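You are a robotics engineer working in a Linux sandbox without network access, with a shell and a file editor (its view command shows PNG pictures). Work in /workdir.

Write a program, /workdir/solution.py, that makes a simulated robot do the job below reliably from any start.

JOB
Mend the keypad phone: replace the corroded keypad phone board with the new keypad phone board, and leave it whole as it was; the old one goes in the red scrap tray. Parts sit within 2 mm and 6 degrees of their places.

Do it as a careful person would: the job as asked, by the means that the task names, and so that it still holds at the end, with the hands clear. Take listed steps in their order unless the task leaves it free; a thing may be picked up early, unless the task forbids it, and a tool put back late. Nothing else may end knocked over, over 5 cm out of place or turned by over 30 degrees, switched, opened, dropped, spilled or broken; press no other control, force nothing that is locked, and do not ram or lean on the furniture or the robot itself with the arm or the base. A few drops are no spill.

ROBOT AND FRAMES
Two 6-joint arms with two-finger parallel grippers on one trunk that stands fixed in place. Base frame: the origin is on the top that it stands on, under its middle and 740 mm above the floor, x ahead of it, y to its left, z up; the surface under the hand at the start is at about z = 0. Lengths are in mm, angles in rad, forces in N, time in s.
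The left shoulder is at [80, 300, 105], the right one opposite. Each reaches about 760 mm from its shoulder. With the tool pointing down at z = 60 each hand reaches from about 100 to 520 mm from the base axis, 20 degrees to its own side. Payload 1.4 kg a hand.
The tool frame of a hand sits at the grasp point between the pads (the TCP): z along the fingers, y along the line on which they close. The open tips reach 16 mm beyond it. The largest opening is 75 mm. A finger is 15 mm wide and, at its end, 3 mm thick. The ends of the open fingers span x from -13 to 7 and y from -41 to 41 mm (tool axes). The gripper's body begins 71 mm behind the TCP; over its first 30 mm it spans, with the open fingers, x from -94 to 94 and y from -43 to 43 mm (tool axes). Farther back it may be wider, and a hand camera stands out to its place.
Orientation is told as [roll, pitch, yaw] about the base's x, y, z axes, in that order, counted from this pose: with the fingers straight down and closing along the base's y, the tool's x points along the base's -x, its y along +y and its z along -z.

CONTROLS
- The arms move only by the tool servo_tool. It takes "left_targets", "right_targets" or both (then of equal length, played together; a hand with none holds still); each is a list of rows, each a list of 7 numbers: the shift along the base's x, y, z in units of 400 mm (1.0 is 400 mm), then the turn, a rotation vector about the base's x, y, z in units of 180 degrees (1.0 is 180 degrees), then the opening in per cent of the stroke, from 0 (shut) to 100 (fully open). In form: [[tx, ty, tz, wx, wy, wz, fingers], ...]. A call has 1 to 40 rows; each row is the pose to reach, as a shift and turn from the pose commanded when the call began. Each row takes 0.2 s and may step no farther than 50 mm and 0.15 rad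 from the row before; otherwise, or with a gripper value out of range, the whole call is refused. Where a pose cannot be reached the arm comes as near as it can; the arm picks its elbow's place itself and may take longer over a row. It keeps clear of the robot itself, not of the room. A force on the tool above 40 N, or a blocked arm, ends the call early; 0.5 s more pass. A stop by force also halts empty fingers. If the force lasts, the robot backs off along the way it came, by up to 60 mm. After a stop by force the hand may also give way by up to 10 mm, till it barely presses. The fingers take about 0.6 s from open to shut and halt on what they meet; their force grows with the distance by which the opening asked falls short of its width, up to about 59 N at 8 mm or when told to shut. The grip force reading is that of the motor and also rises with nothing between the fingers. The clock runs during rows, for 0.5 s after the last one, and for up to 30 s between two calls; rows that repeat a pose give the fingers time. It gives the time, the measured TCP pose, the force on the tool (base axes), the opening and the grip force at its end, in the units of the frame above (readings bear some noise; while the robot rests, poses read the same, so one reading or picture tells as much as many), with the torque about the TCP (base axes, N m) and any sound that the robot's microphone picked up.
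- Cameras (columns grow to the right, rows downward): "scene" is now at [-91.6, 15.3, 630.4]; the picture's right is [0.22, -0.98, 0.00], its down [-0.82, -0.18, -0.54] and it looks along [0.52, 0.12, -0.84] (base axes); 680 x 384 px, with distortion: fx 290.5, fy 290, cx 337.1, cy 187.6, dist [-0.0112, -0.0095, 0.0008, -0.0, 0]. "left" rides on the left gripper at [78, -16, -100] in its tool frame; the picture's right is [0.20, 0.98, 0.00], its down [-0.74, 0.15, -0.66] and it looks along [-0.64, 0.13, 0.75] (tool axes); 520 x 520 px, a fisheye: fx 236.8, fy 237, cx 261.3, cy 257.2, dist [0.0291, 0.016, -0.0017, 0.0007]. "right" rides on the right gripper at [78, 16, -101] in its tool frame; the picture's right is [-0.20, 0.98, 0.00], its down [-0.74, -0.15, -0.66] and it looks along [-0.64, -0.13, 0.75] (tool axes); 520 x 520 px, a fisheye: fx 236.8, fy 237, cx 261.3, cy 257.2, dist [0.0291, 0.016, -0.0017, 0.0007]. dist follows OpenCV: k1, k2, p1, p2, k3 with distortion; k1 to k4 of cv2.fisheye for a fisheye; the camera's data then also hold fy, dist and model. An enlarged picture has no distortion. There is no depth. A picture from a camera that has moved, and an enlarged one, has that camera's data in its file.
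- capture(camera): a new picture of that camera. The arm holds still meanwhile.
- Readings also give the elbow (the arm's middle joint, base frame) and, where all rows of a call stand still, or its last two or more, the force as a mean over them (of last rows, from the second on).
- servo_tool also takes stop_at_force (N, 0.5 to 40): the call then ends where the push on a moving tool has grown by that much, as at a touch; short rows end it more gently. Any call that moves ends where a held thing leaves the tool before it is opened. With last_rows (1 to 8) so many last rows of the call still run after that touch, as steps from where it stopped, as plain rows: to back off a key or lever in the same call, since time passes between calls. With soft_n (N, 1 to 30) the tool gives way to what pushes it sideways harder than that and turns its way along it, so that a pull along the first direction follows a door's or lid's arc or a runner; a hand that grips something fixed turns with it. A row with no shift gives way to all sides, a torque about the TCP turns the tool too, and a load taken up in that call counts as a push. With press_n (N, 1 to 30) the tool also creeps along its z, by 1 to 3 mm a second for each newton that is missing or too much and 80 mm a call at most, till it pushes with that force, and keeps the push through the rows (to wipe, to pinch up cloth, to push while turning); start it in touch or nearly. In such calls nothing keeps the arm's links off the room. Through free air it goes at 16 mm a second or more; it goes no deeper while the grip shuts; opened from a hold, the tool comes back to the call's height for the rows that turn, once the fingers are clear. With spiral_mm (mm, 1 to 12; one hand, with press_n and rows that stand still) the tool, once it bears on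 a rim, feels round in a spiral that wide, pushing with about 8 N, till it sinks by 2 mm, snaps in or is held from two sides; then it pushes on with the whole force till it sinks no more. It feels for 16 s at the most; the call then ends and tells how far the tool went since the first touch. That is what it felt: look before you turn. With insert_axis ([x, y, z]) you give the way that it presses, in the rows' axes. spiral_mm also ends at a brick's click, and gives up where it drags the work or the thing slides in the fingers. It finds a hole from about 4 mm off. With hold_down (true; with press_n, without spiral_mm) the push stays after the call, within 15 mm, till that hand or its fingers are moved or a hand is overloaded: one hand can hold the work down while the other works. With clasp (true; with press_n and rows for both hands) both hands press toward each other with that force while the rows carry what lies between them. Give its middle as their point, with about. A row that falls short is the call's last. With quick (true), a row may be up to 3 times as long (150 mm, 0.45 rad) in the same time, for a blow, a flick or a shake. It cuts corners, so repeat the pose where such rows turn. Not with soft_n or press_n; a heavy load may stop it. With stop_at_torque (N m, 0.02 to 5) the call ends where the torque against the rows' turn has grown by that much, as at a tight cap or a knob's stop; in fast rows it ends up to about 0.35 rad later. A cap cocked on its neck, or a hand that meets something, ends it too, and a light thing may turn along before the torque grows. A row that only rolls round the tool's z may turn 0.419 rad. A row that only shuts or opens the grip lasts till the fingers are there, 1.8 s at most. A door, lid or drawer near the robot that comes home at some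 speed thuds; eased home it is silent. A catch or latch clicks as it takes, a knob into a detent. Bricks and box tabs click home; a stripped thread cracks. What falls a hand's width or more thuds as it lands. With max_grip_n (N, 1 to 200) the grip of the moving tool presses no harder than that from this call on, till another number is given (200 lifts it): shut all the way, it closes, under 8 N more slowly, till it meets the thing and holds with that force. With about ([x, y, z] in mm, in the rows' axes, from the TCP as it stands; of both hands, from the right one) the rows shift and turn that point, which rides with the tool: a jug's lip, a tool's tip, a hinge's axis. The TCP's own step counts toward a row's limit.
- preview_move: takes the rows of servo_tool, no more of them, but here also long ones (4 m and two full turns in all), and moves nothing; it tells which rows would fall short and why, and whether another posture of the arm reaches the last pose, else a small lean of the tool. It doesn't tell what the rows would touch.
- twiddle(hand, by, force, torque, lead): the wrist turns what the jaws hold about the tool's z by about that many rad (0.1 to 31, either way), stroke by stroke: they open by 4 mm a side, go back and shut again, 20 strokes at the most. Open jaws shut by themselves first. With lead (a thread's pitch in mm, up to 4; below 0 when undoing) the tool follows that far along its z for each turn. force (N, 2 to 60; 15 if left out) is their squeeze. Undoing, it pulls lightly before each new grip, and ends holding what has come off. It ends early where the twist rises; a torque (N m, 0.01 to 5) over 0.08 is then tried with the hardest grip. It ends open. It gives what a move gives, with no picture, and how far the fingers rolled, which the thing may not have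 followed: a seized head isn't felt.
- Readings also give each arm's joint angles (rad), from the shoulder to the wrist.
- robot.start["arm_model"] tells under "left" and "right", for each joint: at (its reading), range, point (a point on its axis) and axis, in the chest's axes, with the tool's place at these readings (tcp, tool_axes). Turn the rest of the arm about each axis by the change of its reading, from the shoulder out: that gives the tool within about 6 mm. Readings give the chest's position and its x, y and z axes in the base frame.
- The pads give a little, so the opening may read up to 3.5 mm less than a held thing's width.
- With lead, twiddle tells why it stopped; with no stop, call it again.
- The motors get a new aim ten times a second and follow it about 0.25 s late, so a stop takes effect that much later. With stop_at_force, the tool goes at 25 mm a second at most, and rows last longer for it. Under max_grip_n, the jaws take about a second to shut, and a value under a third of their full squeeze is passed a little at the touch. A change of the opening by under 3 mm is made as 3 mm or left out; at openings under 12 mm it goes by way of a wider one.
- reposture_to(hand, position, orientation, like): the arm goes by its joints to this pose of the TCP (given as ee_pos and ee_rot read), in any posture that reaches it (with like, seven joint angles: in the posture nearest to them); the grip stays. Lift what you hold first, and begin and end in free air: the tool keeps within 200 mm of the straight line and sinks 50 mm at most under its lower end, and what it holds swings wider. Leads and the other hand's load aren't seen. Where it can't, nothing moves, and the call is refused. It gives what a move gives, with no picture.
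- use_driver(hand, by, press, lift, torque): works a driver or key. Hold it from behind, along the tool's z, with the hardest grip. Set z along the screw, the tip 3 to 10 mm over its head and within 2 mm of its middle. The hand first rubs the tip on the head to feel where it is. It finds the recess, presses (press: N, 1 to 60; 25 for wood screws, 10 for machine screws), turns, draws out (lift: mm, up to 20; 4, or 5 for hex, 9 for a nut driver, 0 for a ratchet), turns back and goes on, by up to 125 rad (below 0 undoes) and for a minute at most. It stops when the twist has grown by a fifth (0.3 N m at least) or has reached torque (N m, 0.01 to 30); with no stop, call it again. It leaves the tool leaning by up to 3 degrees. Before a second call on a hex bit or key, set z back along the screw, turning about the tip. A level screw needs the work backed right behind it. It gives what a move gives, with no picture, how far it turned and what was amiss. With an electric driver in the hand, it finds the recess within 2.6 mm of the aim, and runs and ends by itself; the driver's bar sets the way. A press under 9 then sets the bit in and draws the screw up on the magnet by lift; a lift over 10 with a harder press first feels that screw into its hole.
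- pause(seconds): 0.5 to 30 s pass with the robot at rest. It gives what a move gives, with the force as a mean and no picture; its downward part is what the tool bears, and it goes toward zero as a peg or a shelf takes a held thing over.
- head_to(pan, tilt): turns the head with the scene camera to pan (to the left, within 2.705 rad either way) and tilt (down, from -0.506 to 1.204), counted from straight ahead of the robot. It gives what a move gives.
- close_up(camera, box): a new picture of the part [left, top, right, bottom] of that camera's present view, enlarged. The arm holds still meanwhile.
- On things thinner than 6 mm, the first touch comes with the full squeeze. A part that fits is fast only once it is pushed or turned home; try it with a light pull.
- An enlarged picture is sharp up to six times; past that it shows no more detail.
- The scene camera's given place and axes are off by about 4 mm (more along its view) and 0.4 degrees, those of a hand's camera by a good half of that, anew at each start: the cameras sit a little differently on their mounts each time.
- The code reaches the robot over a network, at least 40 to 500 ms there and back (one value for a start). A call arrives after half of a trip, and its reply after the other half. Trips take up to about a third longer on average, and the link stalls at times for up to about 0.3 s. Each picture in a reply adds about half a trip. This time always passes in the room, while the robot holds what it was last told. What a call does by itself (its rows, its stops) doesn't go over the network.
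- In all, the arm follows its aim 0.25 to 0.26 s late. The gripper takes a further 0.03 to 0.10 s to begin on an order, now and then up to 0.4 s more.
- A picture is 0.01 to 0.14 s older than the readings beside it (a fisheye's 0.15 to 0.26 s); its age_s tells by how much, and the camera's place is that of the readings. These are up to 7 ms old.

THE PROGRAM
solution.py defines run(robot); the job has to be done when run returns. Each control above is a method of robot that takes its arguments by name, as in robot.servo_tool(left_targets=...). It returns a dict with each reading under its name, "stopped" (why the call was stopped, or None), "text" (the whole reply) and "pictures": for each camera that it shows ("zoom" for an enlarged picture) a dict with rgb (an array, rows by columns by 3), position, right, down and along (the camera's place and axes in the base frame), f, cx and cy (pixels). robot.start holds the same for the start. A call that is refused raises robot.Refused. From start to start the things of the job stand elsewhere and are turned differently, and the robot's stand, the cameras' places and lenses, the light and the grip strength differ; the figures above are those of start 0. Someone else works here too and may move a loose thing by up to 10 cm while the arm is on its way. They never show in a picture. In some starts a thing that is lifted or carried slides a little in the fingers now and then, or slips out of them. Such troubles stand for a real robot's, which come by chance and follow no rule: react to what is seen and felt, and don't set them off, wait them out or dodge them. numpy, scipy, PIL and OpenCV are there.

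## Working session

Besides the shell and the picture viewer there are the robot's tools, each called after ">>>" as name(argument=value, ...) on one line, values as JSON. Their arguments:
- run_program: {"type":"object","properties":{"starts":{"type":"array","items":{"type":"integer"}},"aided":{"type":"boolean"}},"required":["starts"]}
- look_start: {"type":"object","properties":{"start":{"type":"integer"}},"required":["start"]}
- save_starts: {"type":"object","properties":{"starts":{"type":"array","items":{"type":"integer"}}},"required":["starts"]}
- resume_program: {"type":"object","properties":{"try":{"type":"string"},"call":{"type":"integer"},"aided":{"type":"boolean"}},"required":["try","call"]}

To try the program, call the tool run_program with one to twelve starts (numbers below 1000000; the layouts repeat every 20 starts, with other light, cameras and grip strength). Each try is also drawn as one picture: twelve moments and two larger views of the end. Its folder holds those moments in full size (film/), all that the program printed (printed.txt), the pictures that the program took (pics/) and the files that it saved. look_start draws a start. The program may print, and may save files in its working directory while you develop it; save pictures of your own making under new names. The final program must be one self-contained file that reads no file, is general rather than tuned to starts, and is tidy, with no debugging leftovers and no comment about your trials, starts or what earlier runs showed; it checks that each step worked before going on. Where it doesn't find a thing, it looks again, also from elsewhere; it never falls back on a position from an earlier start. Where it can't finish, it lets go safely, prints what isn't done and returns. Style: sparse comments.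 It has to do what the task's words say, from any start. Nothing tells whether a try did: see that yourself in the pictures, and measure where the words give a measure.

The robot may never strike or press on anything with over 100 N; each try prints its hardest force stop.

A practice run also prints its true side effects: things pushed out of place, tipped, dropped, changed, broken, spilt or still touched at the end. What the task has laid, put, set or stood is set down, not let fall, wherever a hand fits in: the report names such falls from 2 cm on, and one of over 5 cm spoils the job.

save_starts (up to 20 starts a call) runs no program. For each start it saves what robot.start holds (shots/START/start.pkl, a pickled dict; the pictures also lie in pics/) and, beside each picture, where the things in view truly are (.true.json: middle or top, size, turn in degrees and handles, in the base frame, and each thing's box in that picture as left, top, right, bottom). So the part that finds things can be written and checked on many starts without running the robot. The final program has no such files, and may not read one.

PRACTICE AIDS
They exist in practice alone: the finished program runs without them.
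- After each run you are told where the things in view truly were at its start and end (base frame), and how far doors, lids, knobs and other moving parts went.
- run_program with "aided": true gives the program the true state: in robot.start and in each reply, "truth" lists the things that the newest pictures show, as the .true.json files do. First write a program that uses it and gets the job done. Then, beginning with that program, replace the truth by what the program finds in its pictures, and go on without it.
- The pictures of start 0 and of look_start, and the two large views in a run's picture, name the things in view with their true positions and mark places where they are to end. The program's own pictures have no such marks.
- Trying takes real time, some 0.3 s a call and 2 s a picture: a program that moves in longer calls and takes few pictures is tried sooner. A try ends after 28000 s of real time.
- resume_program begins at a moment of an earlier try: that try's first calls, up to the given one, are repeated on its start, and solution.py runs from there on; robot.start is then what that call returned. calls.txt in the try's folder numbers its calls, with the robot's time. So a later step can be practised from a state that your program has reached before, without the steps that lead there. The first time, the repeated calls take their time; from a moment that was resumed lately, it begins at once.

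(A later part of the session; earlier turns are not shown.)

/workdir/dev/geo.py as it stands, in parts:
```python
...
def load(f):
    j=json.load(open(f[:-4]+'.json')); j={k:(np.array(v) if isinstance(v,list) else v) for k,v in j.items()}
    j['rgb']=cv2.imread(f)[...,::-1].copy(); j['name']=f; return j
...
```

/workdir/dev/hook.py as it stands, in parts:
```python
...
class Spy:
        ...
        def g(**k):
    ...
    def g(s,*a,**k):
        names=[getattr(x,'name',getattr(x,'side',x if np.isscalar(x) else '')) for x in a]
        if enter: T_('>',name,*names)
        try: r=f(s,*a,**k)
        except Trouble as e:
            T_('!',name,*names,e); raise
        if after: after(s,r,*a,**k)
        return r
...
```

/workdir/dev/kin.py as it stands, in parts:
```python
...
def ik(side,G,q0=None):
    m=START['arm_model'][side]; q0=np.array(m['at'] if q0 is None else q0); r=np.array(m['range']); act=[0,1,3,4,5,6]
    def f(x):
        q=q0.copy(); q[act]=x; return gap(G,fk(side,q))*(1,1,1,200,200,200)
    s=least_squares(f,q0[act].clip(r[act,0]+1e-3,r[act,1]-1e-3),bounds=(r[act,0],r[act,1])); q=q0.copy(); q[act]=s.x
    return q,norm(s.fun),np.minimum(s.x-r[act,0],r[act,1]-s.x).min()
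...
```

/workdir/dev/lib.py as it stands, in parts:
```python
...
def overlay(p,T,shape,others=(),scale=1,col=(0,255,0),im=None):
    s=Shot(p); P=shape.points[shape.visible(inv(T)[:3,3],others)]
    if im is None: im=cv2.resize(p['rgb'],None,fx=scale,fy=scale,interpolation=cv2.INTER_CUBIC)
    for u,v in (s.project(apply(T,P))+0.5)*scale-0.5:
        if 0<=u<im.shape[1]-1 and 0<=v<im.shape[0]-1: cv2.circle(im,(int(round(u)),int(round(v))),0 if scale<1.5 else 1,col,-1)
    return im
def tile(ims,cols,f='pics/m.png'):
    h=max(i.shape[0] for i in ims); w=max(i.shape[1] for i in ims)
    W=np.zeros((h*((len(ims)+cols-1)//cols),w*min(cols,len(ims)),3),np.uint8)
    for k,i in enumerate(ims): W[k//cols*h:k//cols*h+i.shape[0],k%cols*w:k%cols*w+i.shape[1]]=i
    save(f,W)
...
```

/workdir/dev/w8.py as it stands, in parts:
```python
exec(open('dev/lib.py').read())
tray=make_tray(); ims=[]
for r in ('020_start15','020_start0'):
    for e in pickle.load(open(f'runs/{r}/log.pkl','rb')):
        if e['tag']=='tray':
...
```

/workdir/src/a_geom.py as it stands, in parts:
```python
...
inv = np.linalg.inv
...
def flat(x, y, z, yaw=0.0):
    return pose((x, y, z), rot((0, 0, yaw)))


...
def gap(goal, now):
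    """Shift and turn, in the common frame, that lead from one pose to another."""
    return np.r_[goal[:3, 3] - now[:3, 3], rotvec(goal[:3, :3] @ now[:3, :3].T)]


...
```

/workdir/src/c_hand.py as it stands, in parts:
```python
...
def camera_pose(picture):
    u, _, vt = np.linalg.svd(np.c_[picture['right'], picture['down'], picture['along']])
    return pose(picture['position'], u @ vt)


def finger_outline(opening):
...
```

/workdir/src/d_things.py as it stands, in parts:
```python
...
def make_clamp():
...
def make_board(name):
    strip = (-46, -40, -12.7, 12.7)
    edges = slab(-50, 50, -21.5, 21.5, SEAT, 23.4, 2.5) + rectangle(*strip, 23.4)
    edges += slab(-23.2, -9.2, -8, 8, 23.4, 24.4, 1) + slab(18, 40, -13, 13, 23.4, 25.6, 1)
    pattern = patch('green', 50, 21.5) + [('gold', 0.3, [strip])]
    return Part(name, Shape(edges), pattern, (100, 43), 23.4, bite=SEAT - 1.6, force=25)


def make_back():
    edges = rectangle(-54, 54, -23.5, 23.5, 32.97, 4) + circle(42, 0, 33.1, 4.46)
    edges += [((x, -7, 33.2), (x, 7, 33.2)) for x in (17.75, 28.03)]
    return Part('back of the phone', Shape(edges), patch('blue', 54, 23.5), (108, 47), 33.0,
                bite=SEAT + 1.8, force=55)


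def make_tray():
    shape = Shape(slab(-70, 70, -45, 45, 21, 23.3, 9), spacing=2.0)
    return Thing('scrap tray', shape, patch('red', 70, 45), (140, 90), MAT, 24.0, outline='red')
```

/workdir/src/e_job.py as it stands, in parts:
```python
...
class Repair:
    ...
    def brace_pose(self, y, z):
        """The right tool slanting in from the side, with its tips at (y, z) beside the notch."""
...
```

>>> run_program(starts=[15], aided=true)

```text
start 15: the program ran to its end; ended at 236 s after 128 calls; force stops 0; side effects: keypad base is still touched; keypad front is still touched; picture: runs/022_start15/film.png
truly, at the start (base frame, mm): phone clamp middle [363.0, 74.0, 18.0], turned -37.0 degrees; new keypad phone board middle [334.0, 214.0, 15.0], turned -91.0 degrees; blue front shell middle [363.0, 74.0, 22.0], turned -37.0 degrees; black middle frame middle [363.0, 74.0, 26.0], turned -37.0 degrees; blue battery cover middle [363.0, 74.0, 31.0], turned -37.0 degrees; red scrap tray inside top [326.0, -226.0, 8.0], turned -91.0 degrees; red scrap tray middle [326.0, -226.0, 14.0], turned -91.0 degrees; water damage lesson board middle [351.0, 44.0, 7.0], turned -91.0 degrees; leaflet middle [635.0, 50.0, 133.0], turned -90.0 degrees
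truly, at the end (base frame, mm): phone clamp middle [360.0, 75.0, 17.0], turned -38.0 degrees; new keypad phone board middle [333.0, 215.0, 15.0], turned -91.0 degrees; blue front shell middle [359.0, 75.0, 23.0], turned -38.0 degrees; black middle frame middle [353.0, 65.0, 33.0], turned -51.0 degrees; blue battery cover middle [353.0, 66.0, 38.0], turned -51.0 degrees; corroded keypad phone board middle [359.0, 74.0, 25.0], turned -38.0 degrees; red scrap tray inside top [325.0, -225.0, 8.0], turned -91.0 degrees; water damage lesson board middle [349.0, 44.0, 6.0], turned -91.0 degrees; leaflet middle [636.0, 50.0, 133.0], turned -90.0 degrees; red scrap tray middle [325.0, -225.0, 14.0], turned -91.0 degrees
the phone clamp is not where it was; trying again
REACH 63 row 9 (row 9: the arm would meet the other arm; short by 3.0 mm and 0.017 rad)
pull 14.5; REACH 74 row 1 (row 1: the arm would meet the other arm; short by 7.0 mm and 0.0 rad)
REACH 82 row 4 (row 4: the arm would meet the other arm; short by 7.0 mm and 0.052 rad)
REACH 84 row 1 (row 1: the arm would meet the other arm; short by 13.0 mm and 0.087 rad)
REACH 90 row 2 (row 2: the arm would meet the other arm; short by 7.0 mm and 0.0 rad)
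REACH 92 row 1 (row 1: the arm would meet the other arm; short by 11.0 mm and 0.0 rad)
REACH 96 row 1 (row 1: the arm would meet the other arm; short by 11.0 mm and 0.0 rad)
REACH 99 row 1 (row 1: the arm would meet the other arm; short by 11.0 mm and 0.0 rad)
REACH 101 row 1 (row 1: the arm would meet the other arm; short by 11.0 mm and 0.0 rad)
REACH 104 row 1 (row 1: the arm would meet the other arm; short by 11.0 mm and 0.0 rad)
REACH 107 row 1 (row 1: the arm would meet the other arm; short by 11.0 mm and 0.0 rad)
REACH 110 row 1 (row 1: the arm would meet the other arm; short by 10.0 mm and 0.0 rad)
REACH 115 row 1 (row 1: the arm would meet the other arm; short by 11.0 mm and 0.0 rad)
REACH 119 row 1 (row 1: the arm would meet the other arm; short by 11.0 mm and 0.0 rad)
REACH 121 row 1 (row 1: the arm would meet the other arm; short by 10.0 mm and 0.0 rad)
REACH 125 row 1 (row 1: the arm would meet the other arm; short by 11.0 mm and 0.0 rad)
REACH 127 row 1 (row 1: the arm would meet the other arm; short by 11.0 mm and 0.0 rad)
CRASH py", line 1018, in g
    try: r=f(s,*a,**k)
           ~^^^^^^^^^^
  File "solution.py", line 907, in scrap_old_board
    self.find(board)
    ~~~~~~~~~^^^^^^^
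  File "solution.py", line 1018, in g
    try: r=f(s,*a,**k)
           ~^^^^^^^^^^
  File "solution.py", line 700, in find
    raise Trouble(f'the {thing.name} cannot be made out')
<run_path>.Trouble: the corroded board cannot be made out
```

```bash
cd /workdir; cat $(ls -d runs/* | tail -1)/trace.txt | cut -c1-260
```

```text
[1 0s] calib left True 0.98/157 [  81.4   -13.72 -101.85]
[2 0s] calib right True 0.97/156 [ 74.2   14.89 -96.97]
[4 0s] survey [('phone clamp', array([368.,  72.]), 50), ('new board', array([342., 214.]), 0), ('scrap tray', array([ 326., -224.]), 0)] missing []
[4 0s] > open_phone
[4 0s] > find phone clamp
[6 6s]   glance left phone clamp True [362.  70.   0.] 50 [0.93, 0.38, 0.35]
[7 6s]   m l ['phone'] 0.96/650 tip [ 6.15 -3.5  66.59] [ 1.  -1.1 -1.2]   f [-3.1  2.2 -1.2] op 75.0
[8 9s] > brace
[10 13s]   glance right phone clamp True [365.49  90.     0.  ] 55 [0.76, 0.42, 0.4]
[12 15s]   m r ['phone'] 0.69/474 tip [ 28.64 -54.17  43.28] [ 39.7 -14.8 -24.6]   f [-5.6 -1.5 -1.6] op 75.0
[18 38s] ! measure right phone clamp the phone clamp is not where it was
[18 38s] ! brace the phone clamp is not where it was
[18 38s] ! open_phone the phone clamp is not where it was
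[18 38s] > recover
[21 51s] > open_phone
[21 51s] > find phone clamp
[23 53s]   glance left phone clamp True [361.49  68.     1.81] 50 [0.98, 0.38, 0.35]
[24 53s]   m l ['phone'] 0.39/249 0.40/253 0.96/639 tip [-0.41 -0.57 68.3 ] [ 1.1 -1.1 -0.4]   f [-1.8  1.4 -0.6] op 75.0
[25 56s] > brace
[27 62s]   glance right phone clamp True [367.45  89.19   0.  ] 50 [0.63, 0.45, 0.31]
[29 64s]   m r ['phone'] 0.93/495 tip [ 52.7  -68.22  79.36] [ 46.4 -22.7 -25. ]   f [-3.2 -1.2 -0.2] op 74.8
[31 68s]   m r ['phone'] 0.98/613 tip [  7.13 -42.54  43.06] [ 43.9 -11.  -26.2]   f [0.2 0.8 0. ] op 0.0
[37 88s]   m r ['phone'] 0.95/574 tip [  5.52 -36.68  25.89] [ 44.1 -11.3 -26.8]   f [-0.9 -0.6  0.7] op 0.0
[41 99s]   m r ['phone'] 0.97/562 tip [  4.69 -30.54  20.5 ] [ 43.7 -11.1 -26.5]   f [1.1 0.9 0. ] op 0.0
[42 103s] > find phone clamp
[44 105s]   glance left phone clamp True [361.45  69.19   2.31] 50 [1.01, 0.39, 0.35]
[45 105s]   m l ['phone'] 0.93/623 tip [-1.23 -0.64 69.02] [ 1.2 -1.1 -0.3]   f [-3.   2.3 -1.2] op 75.0
[45 105s] > grasp back of the phone -17 phone clamp
[47 110s]   m l ['back ', 'phone'] 1.00/214 0.97/542 tip [-18.93   1.04  46.66] [0.4 0.4 0. ]  rel [-0.08 -0.01  0.1   0.01  0.16  0.03]  f [ 0.5 -0.1  0.4] op 55.9
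[52 125s]   m l ['back ', 'phone'] 1.00/214 0.97/552 tip [-17.7   -0.02  37.15] [-0. -0.  0.]  rel [-0.07  0.    0.09  0.05  0.13  0.02]  f [ 2.  -1.8  0.1] op 55.9
[58 144s]   m l ['back ', 'phone'] 1.00/214 0.97/527 tip [-17.67   1.12  23.28] [ 0.2 -0.1 -0. ]  rel [-0.01  0.    0.07  0.02 -0.   -0.01]  f [-1.6  1.8 -0.7] op 55.9
[61 152s]   m l ['back ', 'phone'] 1.00/214 0.98/532 tip [-17.88   0.51  24.07] [ 0.1  0.1 -0.1]  rel [-0.04  0.    0.08  0.01  0.03 -0.01]  f [ 0.8  1.  -0.6] op 55.9
[62 156s] > pull_back_off 
[63 158s] REACH row 9 (row 9: the arm would meet the other arm; short by 3.0 mm and 0.017 rad)
[63 158s]   bear (7, 9) [  3.64 -22.69  18.48] [ 2.2  -4.72  4.68]
[64 159s]   pull 9.5 42.9 [-1.9  1.5 -5.2]
[65 160s]   pull 12.6 42.8 [-1.5  0.9 -6.2]
[66 161s]   pull 15.3 43.1 [-2.7  1.3 -7.6]
[67 162s]   pull 18.1 43.3 [ -4.    2.4 -10.9]
[68 164s]   pull 20.9 43.5 [ -3.9   1.3 -12.8]
[69 165s]   pull 23.2 44.2 [ -2.5   1.5 -12.1]
[70 172s] HEARD pop
[70 172s]   bear (8, 12.75) [ -1.18 -14.55  12.93] [  4.87 -11.2   19.  ]
[71 174s]   pull 25.1 45.3 [ -2.8   1.  -11.1]
[72 175s]   pull 27.8 45.6 [ -3.9   1.7 -14.5]
[73 176s] HEARD pop
[73 176s]   pull 7.3 69.1 [-2.1  0.5 -2.5]
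[74 177s] REACH row 1 (row 1: the arm would meet the other arm; short by 7.0 mm and 0.0 rad)
[75 177s]   m l ['phone', 'back '] 1.00/144 0.95/392 tip [-17.41  -5.32  50.56] [-0.4 -0.1 -0.1]  rel [ 0.38 -5.32 26.56 -0.46  0.04 -0.05]  inhand [17.8   0.05 -0.02 -0.07  0.11  0.05] f [-2.1  0.5 -2.5] op 46.4
[78 181s]   m l ['phone', 'back '] 1.00/144 0.94/426 tip [ 1.51  0.84 42.11] [ 0.5  0.2 -0.1]  rel [19.3   0.85 17.99  0.33  0.32 -0.09]  inhand [17.8   0.04 -0.04 -0.15  0.07  0.04] f [-1.8  0.1  0. ] op 46.4
[79 181s] shows True
[79 181s] > lay_back_aside
[81 181s] spot [271.45 -52.81 -15.64] -17.206682118202846
[82 184s] REACH row 4 (row 4: the arm would meet the other arm; short by 7.0 mm and 0.052 rad)
[83 184s]   m l ['back '] 0.99/149 tip [-17.77  -0.02  23.95] [-0.1 -0.1 -0.2]   inhand [17.76  0.07  0.    0.06  0.14  0.16] f [-1.3  0.7 -0.9] op 46.4
[83 184s] > set_down 
[84 185s] REACH row 1 (row 1: the arm would meet the other arm; short by 13.0 mm and 0.087 rad)
[85 186s]   raise (-4,) [-1.1  1.3 -3.1] [ 0.8 -0.1  0.6]
[86 188s]   raise (-4,) [-0.5  0.6 -1.8] [-0.6  0.8 -0.6]
[87 189s]   raise (-4,) [-0.8  0.8 -2. ] [0.7 0.5 0.1]
[88 190s]   raise (-4,) [-0.5  0.8 -5.3] [ 0.1 -0.1  2.1]
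[88 190s] > release 9
[90 193s] REACH row 2 (row 2: the arm would meet the other arm; short by 7.0 mm and 0.0 rad)
[90 193s]   raise (28,) [0. 0. 0.] [-0.3 -0.6  0.9]
[91 193s]   m l ['back '] 0.90/193 tip [-16.72   0.1   25.02] [ 0.6 -1.7 -0.4]   f [-0.3 -0.6  0.9] op 56.4
[91 193s] > scrap_old_board
[91 193s] > find corroded board
[92 195s] REACH row 1 (row 1: the arm would meet the other arm; short by 11.0 mm and 0.0 rad)
[93 195s]   glance left corroded board False   [0.28, 0.28, 0.28]
[93 195s] > search corroded board
[95 195s] survey [] missing ['corroded board']
[96 197s] REACH row 1 (row 1: the arm would meet the other arm; short by 11.0 mm and 0.0 rad)
[98 197s] survey [] missing ['corroded board']
[99 200s] REACH row 1 (row 1: the arm would meet the other arm; short by 11.0 mm and 0.0 rad)
[100 200s]   glance left corroded board True [448.   568.   -15.64] -30 [0.3, 0.3, 0.28]
[101 201s] REACH row 1 (row 1: the arm would meet the other arm; short by 11.0 mm and 0.0 rad)
[102 201s]   glance left corroded board True [446.   560.   -15.64] -35 [0.3, 0.3, 0.3]
[103 201s] ! measure left corroded board the corroded board is not where it was
[104 207s] REACH row 1 (row 1: the arm would meet the other arm; short by 11.0 mm and 0.0 rad)
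[105 207s]   glance left corroded board True [454.   572.   -15.64] -15 [0.3, 0.3, 0.3]
[106 207s] ! measure left corroded board the corroded board is not where it was
[107 213s] REACH row 1 (row 1: the arm would meet the other arm; short by 11.0 mm and 0.0 rad)
[108 213s]   glance left corroded board True [446.   562.   -15.64] -35 [0.3, 0.3, 0.3]
[109 213s] ! measure left corroded board the corroded board is not where it was
[110 219s] REACH row 1 (row 1: the arm would meet the other arm; short by 10.0 mm and 0.0 rad)
[111 219s]   glance left corroded board True [448.   568.   -15.64] -35 [0.3, 0.3, 0.3]
[112 219s] ! measure left corroded board the corroded board is not where it was
[112 219s] > search corroded board
[114 219s] survey [('corroded board', array([300., 216.]), -5)] missing []
[115 227s] REACH row 1 (row 1: the arm would meet the other arm; short by 11.0 mm and 0.0 rad)
[116 227s]   glance left corroded board False   [0.3, 0.3, 0.18]
[116 227s] > search corroded board
[118 227s] survey [('corroded board', array([300., 216.]), -5)] missing []
[119 230s] REACH row 1 (row 1: the arm would meet the other arm; short by 11.0 mm and 0.0 rad)
[120 230s]   glance left corroded board True [313.45 179.19 -10.89] -95 [0.31, 0.3, 0.17]
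[121 231s] REACH row 1 (row 1: the arm would meet the other arm; short by 10.0 mm and 0.0 rad)
[122 231s]   glance left corroded board False   [0.3, 0.29, 0.24]
[122 231s] > search corroded board
[124 231s] survey [('corroded board', array([300., 216.]), -5)] missing []
[125 234s] REACH row 1 (row 1: the arm would meet the other arm; short by 11.0 mm and 0.0 rad)
[126 234s]   glance left corroded board True [311.45 179.19 -10.89] -95 [0.31, 0.3, 0.17]
[127 236s] REACH row 1 (row 1: the arm would meet the other arm; short by 11.0 mm and 0.0 rad)
[128 236s]   glance left corroded board False   [0.31, 0.29, 0.24]
[128 236s] ! find corroded board the corroded board cannot be made out
[128 236s] ! scrap_old_board the corroded board cannot be made out
Traceback (most recent call last):
  File "solution.py", line 1052, in run
    try: _run(Spy(robot))
         ~~~~^^^^^^^^^^^^
  File "solution.py", line 987, in run
    Repair(robot).run()
    ~~~~~~~~~~~~~~~~~^^
  File "solution.py", line 980, in run
    self.attempt(self.scrap_old_board, 3)
    ~~~~~~~~~~~~^^^^^^^^^^^^^^^^^^^^^^^^^
  File "solution.py", line 967, in attempt
    return step()
  File "solution.py", line 1018, in g
    try: r=f(s,*a,**k)
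           ~^^^^^^^^^^
  File "solution.py", line 907, in scrap_old_board
    self.find(board)
    ~~~~~~~~~^^^^^^^
  File "solution.py", line 1018, in g
    try: r=f(s,*a,**k)
           ~^^^^^^^^^^
  File "solution.py", line 700, in find
    raise Trouble(f'the {thing.name} cannot be made out')
<run_path>.Trouble: the corroded board cannot be made out
```

```bash
cd /workdir; cat > dev/see.py <<'E'
exec(open('dev/lib.py').read())
run=sys.argv[1]; run=sorted(glob.glob(f'runs/{run}*'))[-1] if not run.startswith('runs') else run
log=pickle.load(open(run+'/log.pkl','rb'))
SH={len(s.points):s for s in (make_clamp().shape,make_back().shape,make_board('').shape,make_tray().shape,finger_outline(75))}
ims=[]
for n in map(int,sys.argv[4:]):
    es=[e for e in log if e['n']==n]
    if not es: print('none',n); continue
    im=None; sc=float(sys.argv[3])
    for size in {e['size'] for e in es}:
        e=max((e for e in es if e['size']==size),key=lambda e:e['share']); sh=SH[size]
        if len(sys.argv)>1 and 'T0' in e and __import__('os').environ.get('G'): im=overlay(e['pic'],e['T0'],sh,e['others'],sc,(255,0,255),im)
        im=overlay(e['pic'],e['T'],sh,e['others'],sc,(0,255,0),im)
    cv2.putText(im,f"{n} "+' '.join(f"{e['share']:.2f}" for e in es),(4,14),0,.5,(255,255,0),1); ims.append(im)
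tile(ims,int(sys.argv[2]))
E
G=1 python3 dev/see.py 022 4 1 12 18 24 29; sed -n 1,32p runs/022_start15/calls.txt | tr '\n' ';'
```

```text
1 0.1 s close_up;2 0.5 s close_up;3 0.9 s capture;4 1.1 s close_up;5 5.9 s servo_tool;6 6.1 s capture;7 6.5 s close_up;8 8.9 s servo_tool;9 13.1 s servo_tool;10 13.3 s capture;11 14.8 s servo_tool;12 15.0 s close_up;13 23.3 s servo_tool;14 27.4 s servo_tool;15 31.1 s servo_tool;16 34.8 s servo_tool;17 38.5 s servo_tool;18 38.7 s close_up;19 48.8 s servo_tool;20 50.2 s servo_tool;21 51.3 s servo_tool;22 53.4 s servo_tool;23 53.6 s capture;24 54.0 s close_up;25 56.4 s servo_tool;26 62.0 s servo_tool;27 62.2 s capture;28 63.7 s servo_tool;29 63.9 s close_up;30 68.3 s servo_tool;31 68.5 s close_up;32 72.7 s servo_tool;
```

View /workdir/pics/m.png

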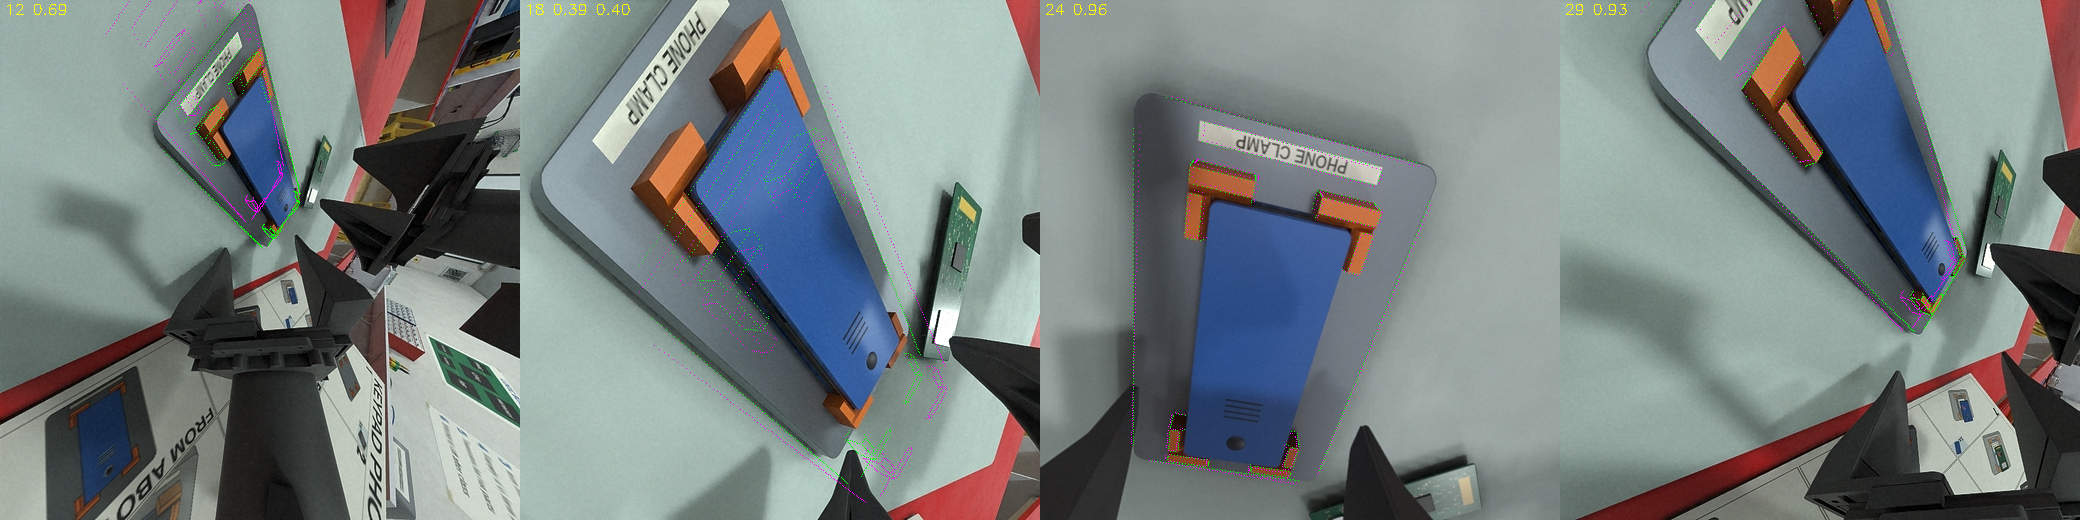

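```bash
cd /workdir; cat > dev/w9.py <<'E'
exec(open('dev/kin.py').read().split("if __name__")[0])
exec(open('src/e_job.py').read())
st=pickle.load(open('shots/15/start.pkl','rb'))
class R: start=st
J=Repair(R); h=J.right
h.seen[J.clamp]=flat(363,74,0,math.radians(53))
for y,z in ((-50,85),(-50,70),(-42,45),(-30,21)):
    G=J.brace_pose(y,z); q,e,m=ik('right',G); print(y,z,G[:3,3],q,round(e,1),round(m,2),'cam',(G@h.mount)[:3,3])
for f in sorted(glob.glob('runs/022_start15/pics/*.json'))[:14]:
    if 'true' in f: continue
    j=json.load(open(f)); print(f[-16:],j.get('position'),j.get('model'),j.get('f'))
E
python3 dev/w9.py
```

```text
-50 85 [409.88  36.74  96.31] [0.51 1.03 0.   0.59 1.42 0.79 0.14] 0.0 0.12 cam [362.7  -50.14 179.76]
-50 70 [409.88  36.74  81.31] [0.51 1.01 0.   0.69 1.34 0.79 0.14] 0.0 0.2 cam [362.7  -50.14 164.76]
-42 45 [403.54  41.58  56.31] [0.53 0.98 0.   0.85 1.2  0.79 0.16] 0.0 0.33 cam [356.78 -45.53 139.76]
-30 21 [394.03  48.83  32.31] [0.55 0.96 0.   0.98 1.08 0.79 0.18] 0.0 0.46 cam [347.92 -38.62 115.76]
cs/000_left.json [322.6, 280.9, 205.7] fisheye 236.8
s/000_right.json [323.0, -280.9, 223.6] fisheye 236.8
s/000_scene.json [-82.9, -4.3, 639.3] radial 282.1
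cs/001_zoom.json [322.6, 280.7, 205.7] None 645.0
cs/002_zoom.json [323.0, -280.7, 223.6] None 655.1
s/003_scene.json [-82.9, -4.3, 639.3] radial 282.1
cs/004_zoom.json [-82.9, -4.3, 639.3] None 423.2
cs/007_left.json [331.1, 3.0, 185.1] fisheye 236.8
cs/008_zoom.json [331.1, 3.0, 185.1] None 405.0
s/012_right.json [356.9, -56.9, 181.7] fisheye 236.8
cs/014_zoom.json [392.4, -19.5, 147.1] None 121.2
cs/023_zoom.json [373.4, -35.2, 150.2] None 327.5
cs/029_left.json [325.7, -1.4, 187.0] fisheye 236.8
cs/030_zoom.json [325.7, -1.4, 186.9] None 419.0
```

```bash
cd /workdir; cat >> dev/w9.py <<'E'
def rd(f):
    j=json.load(open(f)); return camera_pose({k:np.array(v) for k,v in j.items()})@inv(h.mount)
for f,C,yz in (('012_right',flat(362,70,0,math.radians(51)),(-50,85)),('014_zoom',flat(365.5,90,0,math.radians(55)),(-50,70))):
    T=rd(f'runs/022_start15/pics/{f}.json'); h.seen[J.clamp]=C; g=gap(J.brace_pose(*yz),T); print(f,T[:3,3],g[:3],np.degrees(g[3:]),ik('right',T)[0])
E
python3 dev/w9.py | tail -2; ls runs/022_start15/film | head -20; cat runs/022_start15/pics/014_zoom.json; cat runs/022_start15/pics/012_right.json
```

```text
012_right [407.22  28.38  98.45] [ 0.42  2.78 -2.13] [0.18 0.53 0.09] [0.5  0.93 0.   0.77 1.32 0.8  0.16]
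014_zoom [453.71  77.78  87.82] [-40.11 -23.41  -6.51] [-7.54 12.8   0.46] [0.54 1.19 0.   0.31 1.27 0.79 0.15]
00_0s.png
01_13s.png
02_38s.png
03_62s.png
04_84s.png
05_105s.png
06_130s.png
07_152s.png
08_182s.png
09_198s.png
10_225s.png
11_236s.png
{"position": [392.4, -19.5, 147.1], "right": [-0.2699, 0.619, 0.7376], "down": [0.8116, -0.266, 0.5202], "along": [0.5182, 0.739, -0.4306], "f": 121.2, "cx": 259.8, "cy": 259.8, "age_s": 0.242}{"position": [356.9, -56.9, 181.7], "right": [-0.0797, 0.7197, 0.6897], "down": [0.8956, -0.2521, 0.3666], "along": [0.4377, 0.6469, -0.6244], "f": 236.8, "cx": 261.3, "cy": 257.2, "fy": 237.0, "dist": [0.0291, 0.016, -0.0017, 0.0007], "model": "fisheye", "age_s": 0.231}
```

```bash
cd /workdir && ls && wc -l src/*.py dev/*.py && cat src/a_geom.py src/b_vision.py
```

```text
__pycache__
dev
old
pics
runs
shots
solution.py
src
start0
   133 src/a_geom.py
   172 src/b_vision.py
   168 src/c_hand.py
    75 src/d_things.py
   439 src/e_job.py
   117 dev/ba.py
    64 dev/base.py
   109 dev/common.py
    10 dev/dbg.py
    24 dev/e1.py
    22 dev/e10.py
    37 dev/e11.py
    12 dev/e12.py
    15 dev/e2.py
    18 dev/e3.py
    19 dev/e4.py
    30 dev/e5.py
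    26 dev/e6.py
    17 dev/e7.py
     8 dev/e8.py
    12 dev/e9.py
    23 dev/fitpar.py
    41 dev/geo.py
    75 dev/hand0.py
    67 dev/hook.py
    24 dev/kin.py
    20 dev/lib.py
    35 dev/models0.py
    13 dev/mont.py
    15 dev/see.py
     9 dev/show.py
    10 dev/t1.py
    10 dev/t10.py
    10 dev/t11.py
    16 dev/t2.py
    13 dev/t3.py
    14 dev/t4.py
    16 dev/t5.py
    64 dev/t6.py
    29 dev/t7.py
     9 dev/t8.py
     8 dev/t9.py
     7 dev/w1.py
     6 dev/w2.py
     6 dev/w3.py
     8 dev/w4.py
    26 dev/w5.py
    14 dev/w6.py
    13 dev/w7.py
    11 dev/w8.py
    15 dev/w9.py
  2154 total
import copy
import math
from collections import namedtuple

import cv2
import numpy as np
from scipy.optimize import least_squares
from scipy.spatial import ConvexHull
from scipy.spatial.transform import Rotation

inv = np.linalg.inv
norm = np.linalg.norm
DOWN = np.diag([-1.0, 1.0, -1.0])


class Trouble(Exception):
    """A step can't be completed."""


class Setback(Trouble):
    """A thing has slipped or moved, or a move went wrong; the step can be tried again."""


# ---------------------------------------------------------------- geometry

def rot(vector):
    return Rotation.from_rotvec(vector).as_matrix()


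def rotvec(matrix):
    return Rotation.from_matrix(matrix[:3, :3]).as_rotvec()


def pose(position=(0, 0, 0), axes=np.eye(3)):
    T = np.eye(4)
    T[:3, :3], T[:3, 3] = axes, position
    return T


def flat(x, y, z, yaw=0.0):
    return pose((x, y, z), rot((0, 0, yaw)))


def twist(x):
    return pose(x[:3], rot(x[3:]))


def gap(goal, now):
    """Shift and turn, in the common frame, that lead from one pose to another."""
    return np.r_[goal[:3, 3] - now[:3, 3], rotvec(goal[:3, :3] @ now[:3, :3].T)]


def moved(T, step):
    return pose(T[:3, 3] + step[:3], rot(step[3:]) @ T[:3, :3])


def lifted(T, height):
    return pose(T[:3, 3] + (0, 0, height), T[:3, :3])


def apply(T, points):
    return np.asarray(points, float) @ T[:3, :3].T + T[:3, 3]


def yaw_of(T):
    return math.atan2(-T[0, 1], T[1, 1])


def tilt_of(T):
    return math.degrees(math.acos(min(1.0, T[2, 2])))


def wrap(angle):
    return (angle + math.pi) % (2 * math.pi) - math.pi


def box(x0, x1, y0, y1, z0, z1):
    return np.array([(x, y, z) for x in (x0, x1) for y in (y0, y1) for z in (z0, z1)], float)


def rectangle(x0, x1, y0, y1, z, corner=0.0):
    c = corner
    return [((x, y0 + c, z), (x, y1 - c, z)) for x in (x0, x1)] + \
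           [((x0 + c, y, z), (x1 - c, y, z)) for y in (y0, y1)]


def slab(x0, x1, y0, y1, z0, z1, corner=0.0):
    """A thin block's outline: the lower edge of each side that is in view, else the upper."""
    outward = np.array([(-1, 0, 0), (1, 0, 0), (0, -1, 0), (0, 1, 0)])
    return [(*edge, sign * normal) for z, sign in ((z0, 1), (z1, -1))
            for edge, normal in zip(rectangle(x0, x1, y0, y1, z, corner), outward)]


def circle(x, y, z, radius, sides=12):
    p = [(x + radius * math.cos(a), y + radius * math.sin(a), z)
         for a in np.linspace(0, 2 * math.pi, sides + 1)]
    return list(zip(p, p[1:]))


def faces_of(solid):
    return np.unique(np.round(ConvexHull(solid).equations, 6), axis=0)


def hidden(points, eye, solids, skin=0.12):
    """Which points lie behind one of the convex solids (given by their faces)."""
    out = np.zeros(len(points), bool)
    for faces in solids:
        depth = points @ faces[:, :3].T + faces[:, 3] + skin
        slope = (eye - points) @ faces[:, :3].T
        slope[slope == 0] = 1e-12
        t = -depth / slope
        enter = np.where(slope < 0, t, 0).max(1).clip(0, None)
        out |= enter < np.where(slope > 0, t, 1).min(1).clip(None, 1)
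    return out


class Shape:
    """Sample points on a thing's edges, and the solids that may hide them."""

    def __init__(self, edges, solids=(), spacing=1.5):
        samples = []
        for a, b, *facing in edges:
            a, b = np.array(a, float), np.array(b, float)
            n = max(1, int(norm(b - a) / spacing))
            samples += [(a + (b - a) * (k + 1) / (n + 1), (b - a) / norm(b - a),
                         facing[0] if facing else np.zeros(3)) for k in range(n)]
        self.points, self.along, self.facing = map(np.array, zip(*samples))
        self.solids = list(solids)
        self.faces = [faces_of(s) for s in solids]

    def visible(self, eye, others):
        turned_away = ((eye - self.points) * self.facing).sum(1) < 0
        return ~(turned_away | hidden(self.points, eye, self.faces + list(others)))

# ---------------------------------------------------------------- pictures

def tones_of(rgb, seen):
    """How much each pixel has of each colour of the job, with the pale mat taken as grey."""
    high = rgb.max(-1)
    pale = seen & (high - rgb.min(-1) < 0.25 * high) & (high > 50)
    grey = np.median(rgb[pale & (high >= np.median(high[pale]))], axis=0) if pale.any() else 160
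    r, g, b = np.moveaxis(rgb / grey, -1, 0)
    high, low = np.maximum.reduce([r, g, b]), np.minimum.reduce([r, g, b])
    tones = dict(orange=np.minimum(r - g, 2.5 * (g - b)) / (r + 0.08) * 6 - 0.7,
                 gold=np.minimum(g - b, 1.5 * (r - b)) / (g + 0.08) * 5 - 1.0,
                 green=np.minimum(g - r, 3 * (g - b) + 0.03) / (g + 0.08) * 8 - 0.3,
                 blue=(b - np.maximum(r, g)) / (b + 0.08) * 8 - 1.3,
                 red=np.minimum(r - g, r - b - 2 * (g - b)) / (r + 0.08) * 5 - 0.8,
                 mat=np.minimum(3.2 - 20 * (high - low) / (high + 0.08), 10 * g - 4.5))
    return {name: (tone.clip(0, 1) * seen).astype(np.float32) for name, tone in tones.items()}


class Shot:
    """A picture with its lens, and a mask of what is known to be in the way."""

    def __init__(self, picture):
        self.rgb = cv2.GaussianBlur(picture['rgb'].astype(np.float32), (0, 0), 0.7)
        self.f = float(picture['f'])
        self.centre = np.array([picture['cx'], picture['cy']], float) - 0.4
        self.fisheye = picture['dist'] if picture.get('model') == 'fisheye' else None
        self.size = np.array(self.rgb.shape[1::-1])
        self.blocked = np.zeros(self.rgb.shape[:2], np.uint8)
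        fine = self.rgb[::3, 2:] - self.rgb[::3, :-2]
        self.grain = max(0.6, float(np.median(norm(fine, axis=2))))

    def project(self, points):
        if self.fisheye is None:
            return self.f * points[..., :2] / np.maximum(points[..., 2:], 1.0) + self.centre
        radius = norm(points[..., :2], axis=-1, keepdims=True) + 1e-9
        angle = np.arctan2(radius, points[..., 2:])
        angle = angle * np.polyval([*self.fisheye[::-1], 1], np.minimum(angle, 1.5) ** 2)
        return self.f * angle * points[..., :2] / radius + self.centre

    def block(self, solid, margin=1.0):
        """Marks what a convex solid, given in the camera's frame, covers."""
        outline = cv2.convexHull(self.project(solid).clip(-5000, 5000).round().astype(np.int32))
        width = max(1, round(2 * margin * self.f / solid[:, 2].mean()))
        cv2.fillConvexPoly(self.blocked, outline, 1)
        cv2.polylines(self.blocked, [outline], True, 1, width)

    def reduced(self, tone):
        """The same view with only one colour left, so that only its outline makes edges."""
        shot = copy.copy(self)
        layer = cv2.GaussianBlur(tones_of(self.rgb, np.ones(self.blocked.shape, bool))[tone], (0, 0), 0.7)
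        shot.rgb = np.dstack([60 * layer] * 3)
        return shot

    def sees(self, uv):
        inside = ((uv > 3) & (uv < self.size - 4)).all(-1)
        cell = uv.clip(0, self.size - 1).astype(int)
        return inside & (self.blocked[cell[..., 1], cell[..., 0]] == 0)

    def colours(self, uv):
        uv = uv.astype(np.float32)
        return cv2.remap(self.rgb, uv[..., 0], uv[..., 1], cv2.INTER_LINEAR,
                         borderMode=cv2.BORDER_REPLICATE)

    def edges_near(self, points, along, reach):
        """For each model point the colour steps along its normal, within reach (mm)."""
        uv = self.project(points)
        tangent = self.project(points + 0.1 * along) - uv
        tangent /= norm(tangent, axis=1, keepdims=True) + 1e-9
        normal = tangent[:, ::-1] * (-1, 1)
        width = max(3.0, reach * self.f / np.median(points[:, 2]))
        s = np.arange(-math.ceil(width) - 1, math.ceil(width) + 1.1, 0.5)
        line = uv[:, None] + s[:, None] * normal[:, None]
        profile = sum(self.colours(line + k * tangent[:, None]) for k in (-2, -1, 0, 1, 2)) / 5
        step = norm(profile[:, 3:] - profile[:, :-3], axis=2)
        before, here, after = step[:, :-2], step[:, 1:-1], step[:, 2:]
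        offset = s[2:-3] + 0.25 + 0.25 * (before - after) / np.minimum(before - 2 * here + after, -1e-6)
        peak = (here > before) & (here >= after) & (here > 1.5 * self.grain + 1.0)
        strength = peak * here / (here + 4 * self.grain + 4) * (here / (step.max(1)[:, None] + 1e-6)) ** 0.7
        best = np.argsort(-strength, axis=1)[:, :5]
        return uv, normal, np.take_along_axis(offset, best, 1), np.take_along_axis(strength, best, 1)


# A pose in the camera's frame, and the share and number of edge points that confirm it.
Fit = namedtuple('Fit', 'T share count')


def fit_shape(shot, shape, T, reach, slack=(10, 10, 10, 0.2, 0.2, 0.2), others=()):
    """Refines a shape's pose on the picture's edges; slack is its freedom in its own axes."""
    start, slack = T, np.array(slack, float)
    for width in (reach, reach / 2, 0.6) if reach > 1.5 else (reach, 0.6):
        seen = shape.visible(inv(T)[:3, 3], others) & shot.sees(shot.project(apply(T, shape.points)))
        if seen.sum() < 20:
            return Fit(T, 0.0, 0)
        points = shape.points[seen]
        uv, normal, offset, strength = shot.edges_near(
            apply(T, points), shape.along[seen] @ T[:3, :3].T, width)
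        for sigma in np.geomspace(0.7 * width, max(0.12, 0.15 * width), 7):
            q = apply(T, points)
            scale = shot.f / q[:, 2:]
            miss = (((shot.project(q) - uv) * normal).sum(1)[:, None] - offset) / scale
            blur = np.maximum(sigma, 0.7 / scale)
            score = strength * np.exp(-0.5 * (miss / blur) ** 2)
            pick = np.arange(len(q)), score.argmax(1)
            miss, score = miss[pick], score[pick]
            pull = np.c_[normal, -(normal * q[:, :2]).sum(1) / q[:, 2]] @ T[:3, :3]
            J = np.c_[pull, np.cross(points, pull)]
            weighted = J.T * score / (score + 0.15) / blur[:, 0] ** 2
            away = inv(start) @ T
            gradient = weighted @ miss + np.r_[away[:3, 3], rotvec(away)] / slack ** 2
            T = T @ twist(-np.linalg.solve(weighted @ J + np.diag(slack ** -2), gradient))
    good = (score > 0.05) & (abs(miss) < np.maximum(0.25, 1.0 / scale[:, 0]))
    return Fit(T, good.mean(), int(good.sum()))


def search_shape(shot, shape, T, doubt, tries=40, enough=0.9, **options):
    """Fits from many starts, scattered by doubt (sideways, depth, tilt, turn), and keeps the best."""
    random, best, centre = np.random.default_rng(0), None, T
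    middle = pose(shape.points.mean(0))
    ray = apply(T, middle[:3, 3]) / norm(apply(T, middle[:3, 3]))
    for k in range(tries):
        x = random.normal(size=6) * np.repeat(doubt, (2, 1, 2, 1)) * min(1.0, k / 4)
        start = pose(ray * x[2]) @ centre @ middle @ twist(x * (1, 1, 0, 1, 1, 1)) @ inv(middle)
        fit = fit_shape(shot, shape, start, 3.0 if k % 3 else 1.6, **options)
        fit = fit_shape(shot, shape, fit.T, 1.2, **options)
        if best is None or fit.count > best.count:
            best = fit
        if k >= 7 and best.share >= enough:
            break
        centre = best.T if k % 2 else T
    return best


class TopView:
    """A picture redrawn as a map of one level plane, sorted into the colours of the job."""
    CELL = 2.0

    def __init__(self, shot, camera, middle, half, level):
        self.corner = np.subtract(middle, half)
        x, y = np.meshgrid(*(c + np.arange(4 * h // self.CELL) * self.CELL / 2 - self.CELL / 4
                             for c, h in zip(self.corner, half)))
        uv = shot.project(apply(inv(camera), np.stack([x, y, np.full_like(x, level)], -1)))
        self.tones = {name: cv2.resize(tone, None, fx=0.5, fy=0.5, interpolation=cv2.INTER_AREA)
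                      for name, tone in tones_of(shot.colours(uv), shot.sees(uv)).items()}

    def stamp(self, rectangles, yaw, radius):
        """A kernel that averages over the rectangles, turned by yaw."""
        n = math.ceil(radius / self.CELL)
        x, y = np.meshgrid(*[np.arange(-n, n + 1) * self.CELL] * 2)
        u, v = x * math.cos(yaw) + y * math.sin(yaw), y * math.cos(yaw) - x * math.sin(yaw)
        kernel = sum((np.minimum(u - x0, x1 - u) / self.CELL + 0.5).clip(0, 1) *
                     (np.minimum(v - y0, y1 - v) / self.CELL + 0.5).clip(0, 1)
                     for x0, x1, y0, y1 in rectangles)
        return (kernel / kernel.sum()).astype(np.float32)

    def score(self, pattern, yaw, radius):
        kernels = {}
        for tone, weight, rectangles in pattern:
            kernels[tone] = kernels.get(tone, 0) + weight * self.stamp(rectangles, yaw, radius)
        return sum(cv2.filter2D(self.tones[tone], -1, kernel, borderType=cv2.BORDER_REPLICATE)
                   for tone, kernel in kernels.items())

    def matches(self, pattern, yaws, radius, count=3):
        """The best separate places of a colour pattern, as (score, x, y, yaw)."""
        scores = np.array([self.score(pattern, yaw, radius) for yaw in yaws])
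        best, found = scores.max(0), []
        for _ in range(count):
            _, score, _, cell = cv2.minMaxLoc(best)
            found.append((score, *(self.corner + self.CELL * np.array(cell)),
                          yaws[scores[:, cell[1], cell[0]].argmax()]))
            cv2.circle(best, cell, round(40 / self.CELL), -1, -1)
        return found
```

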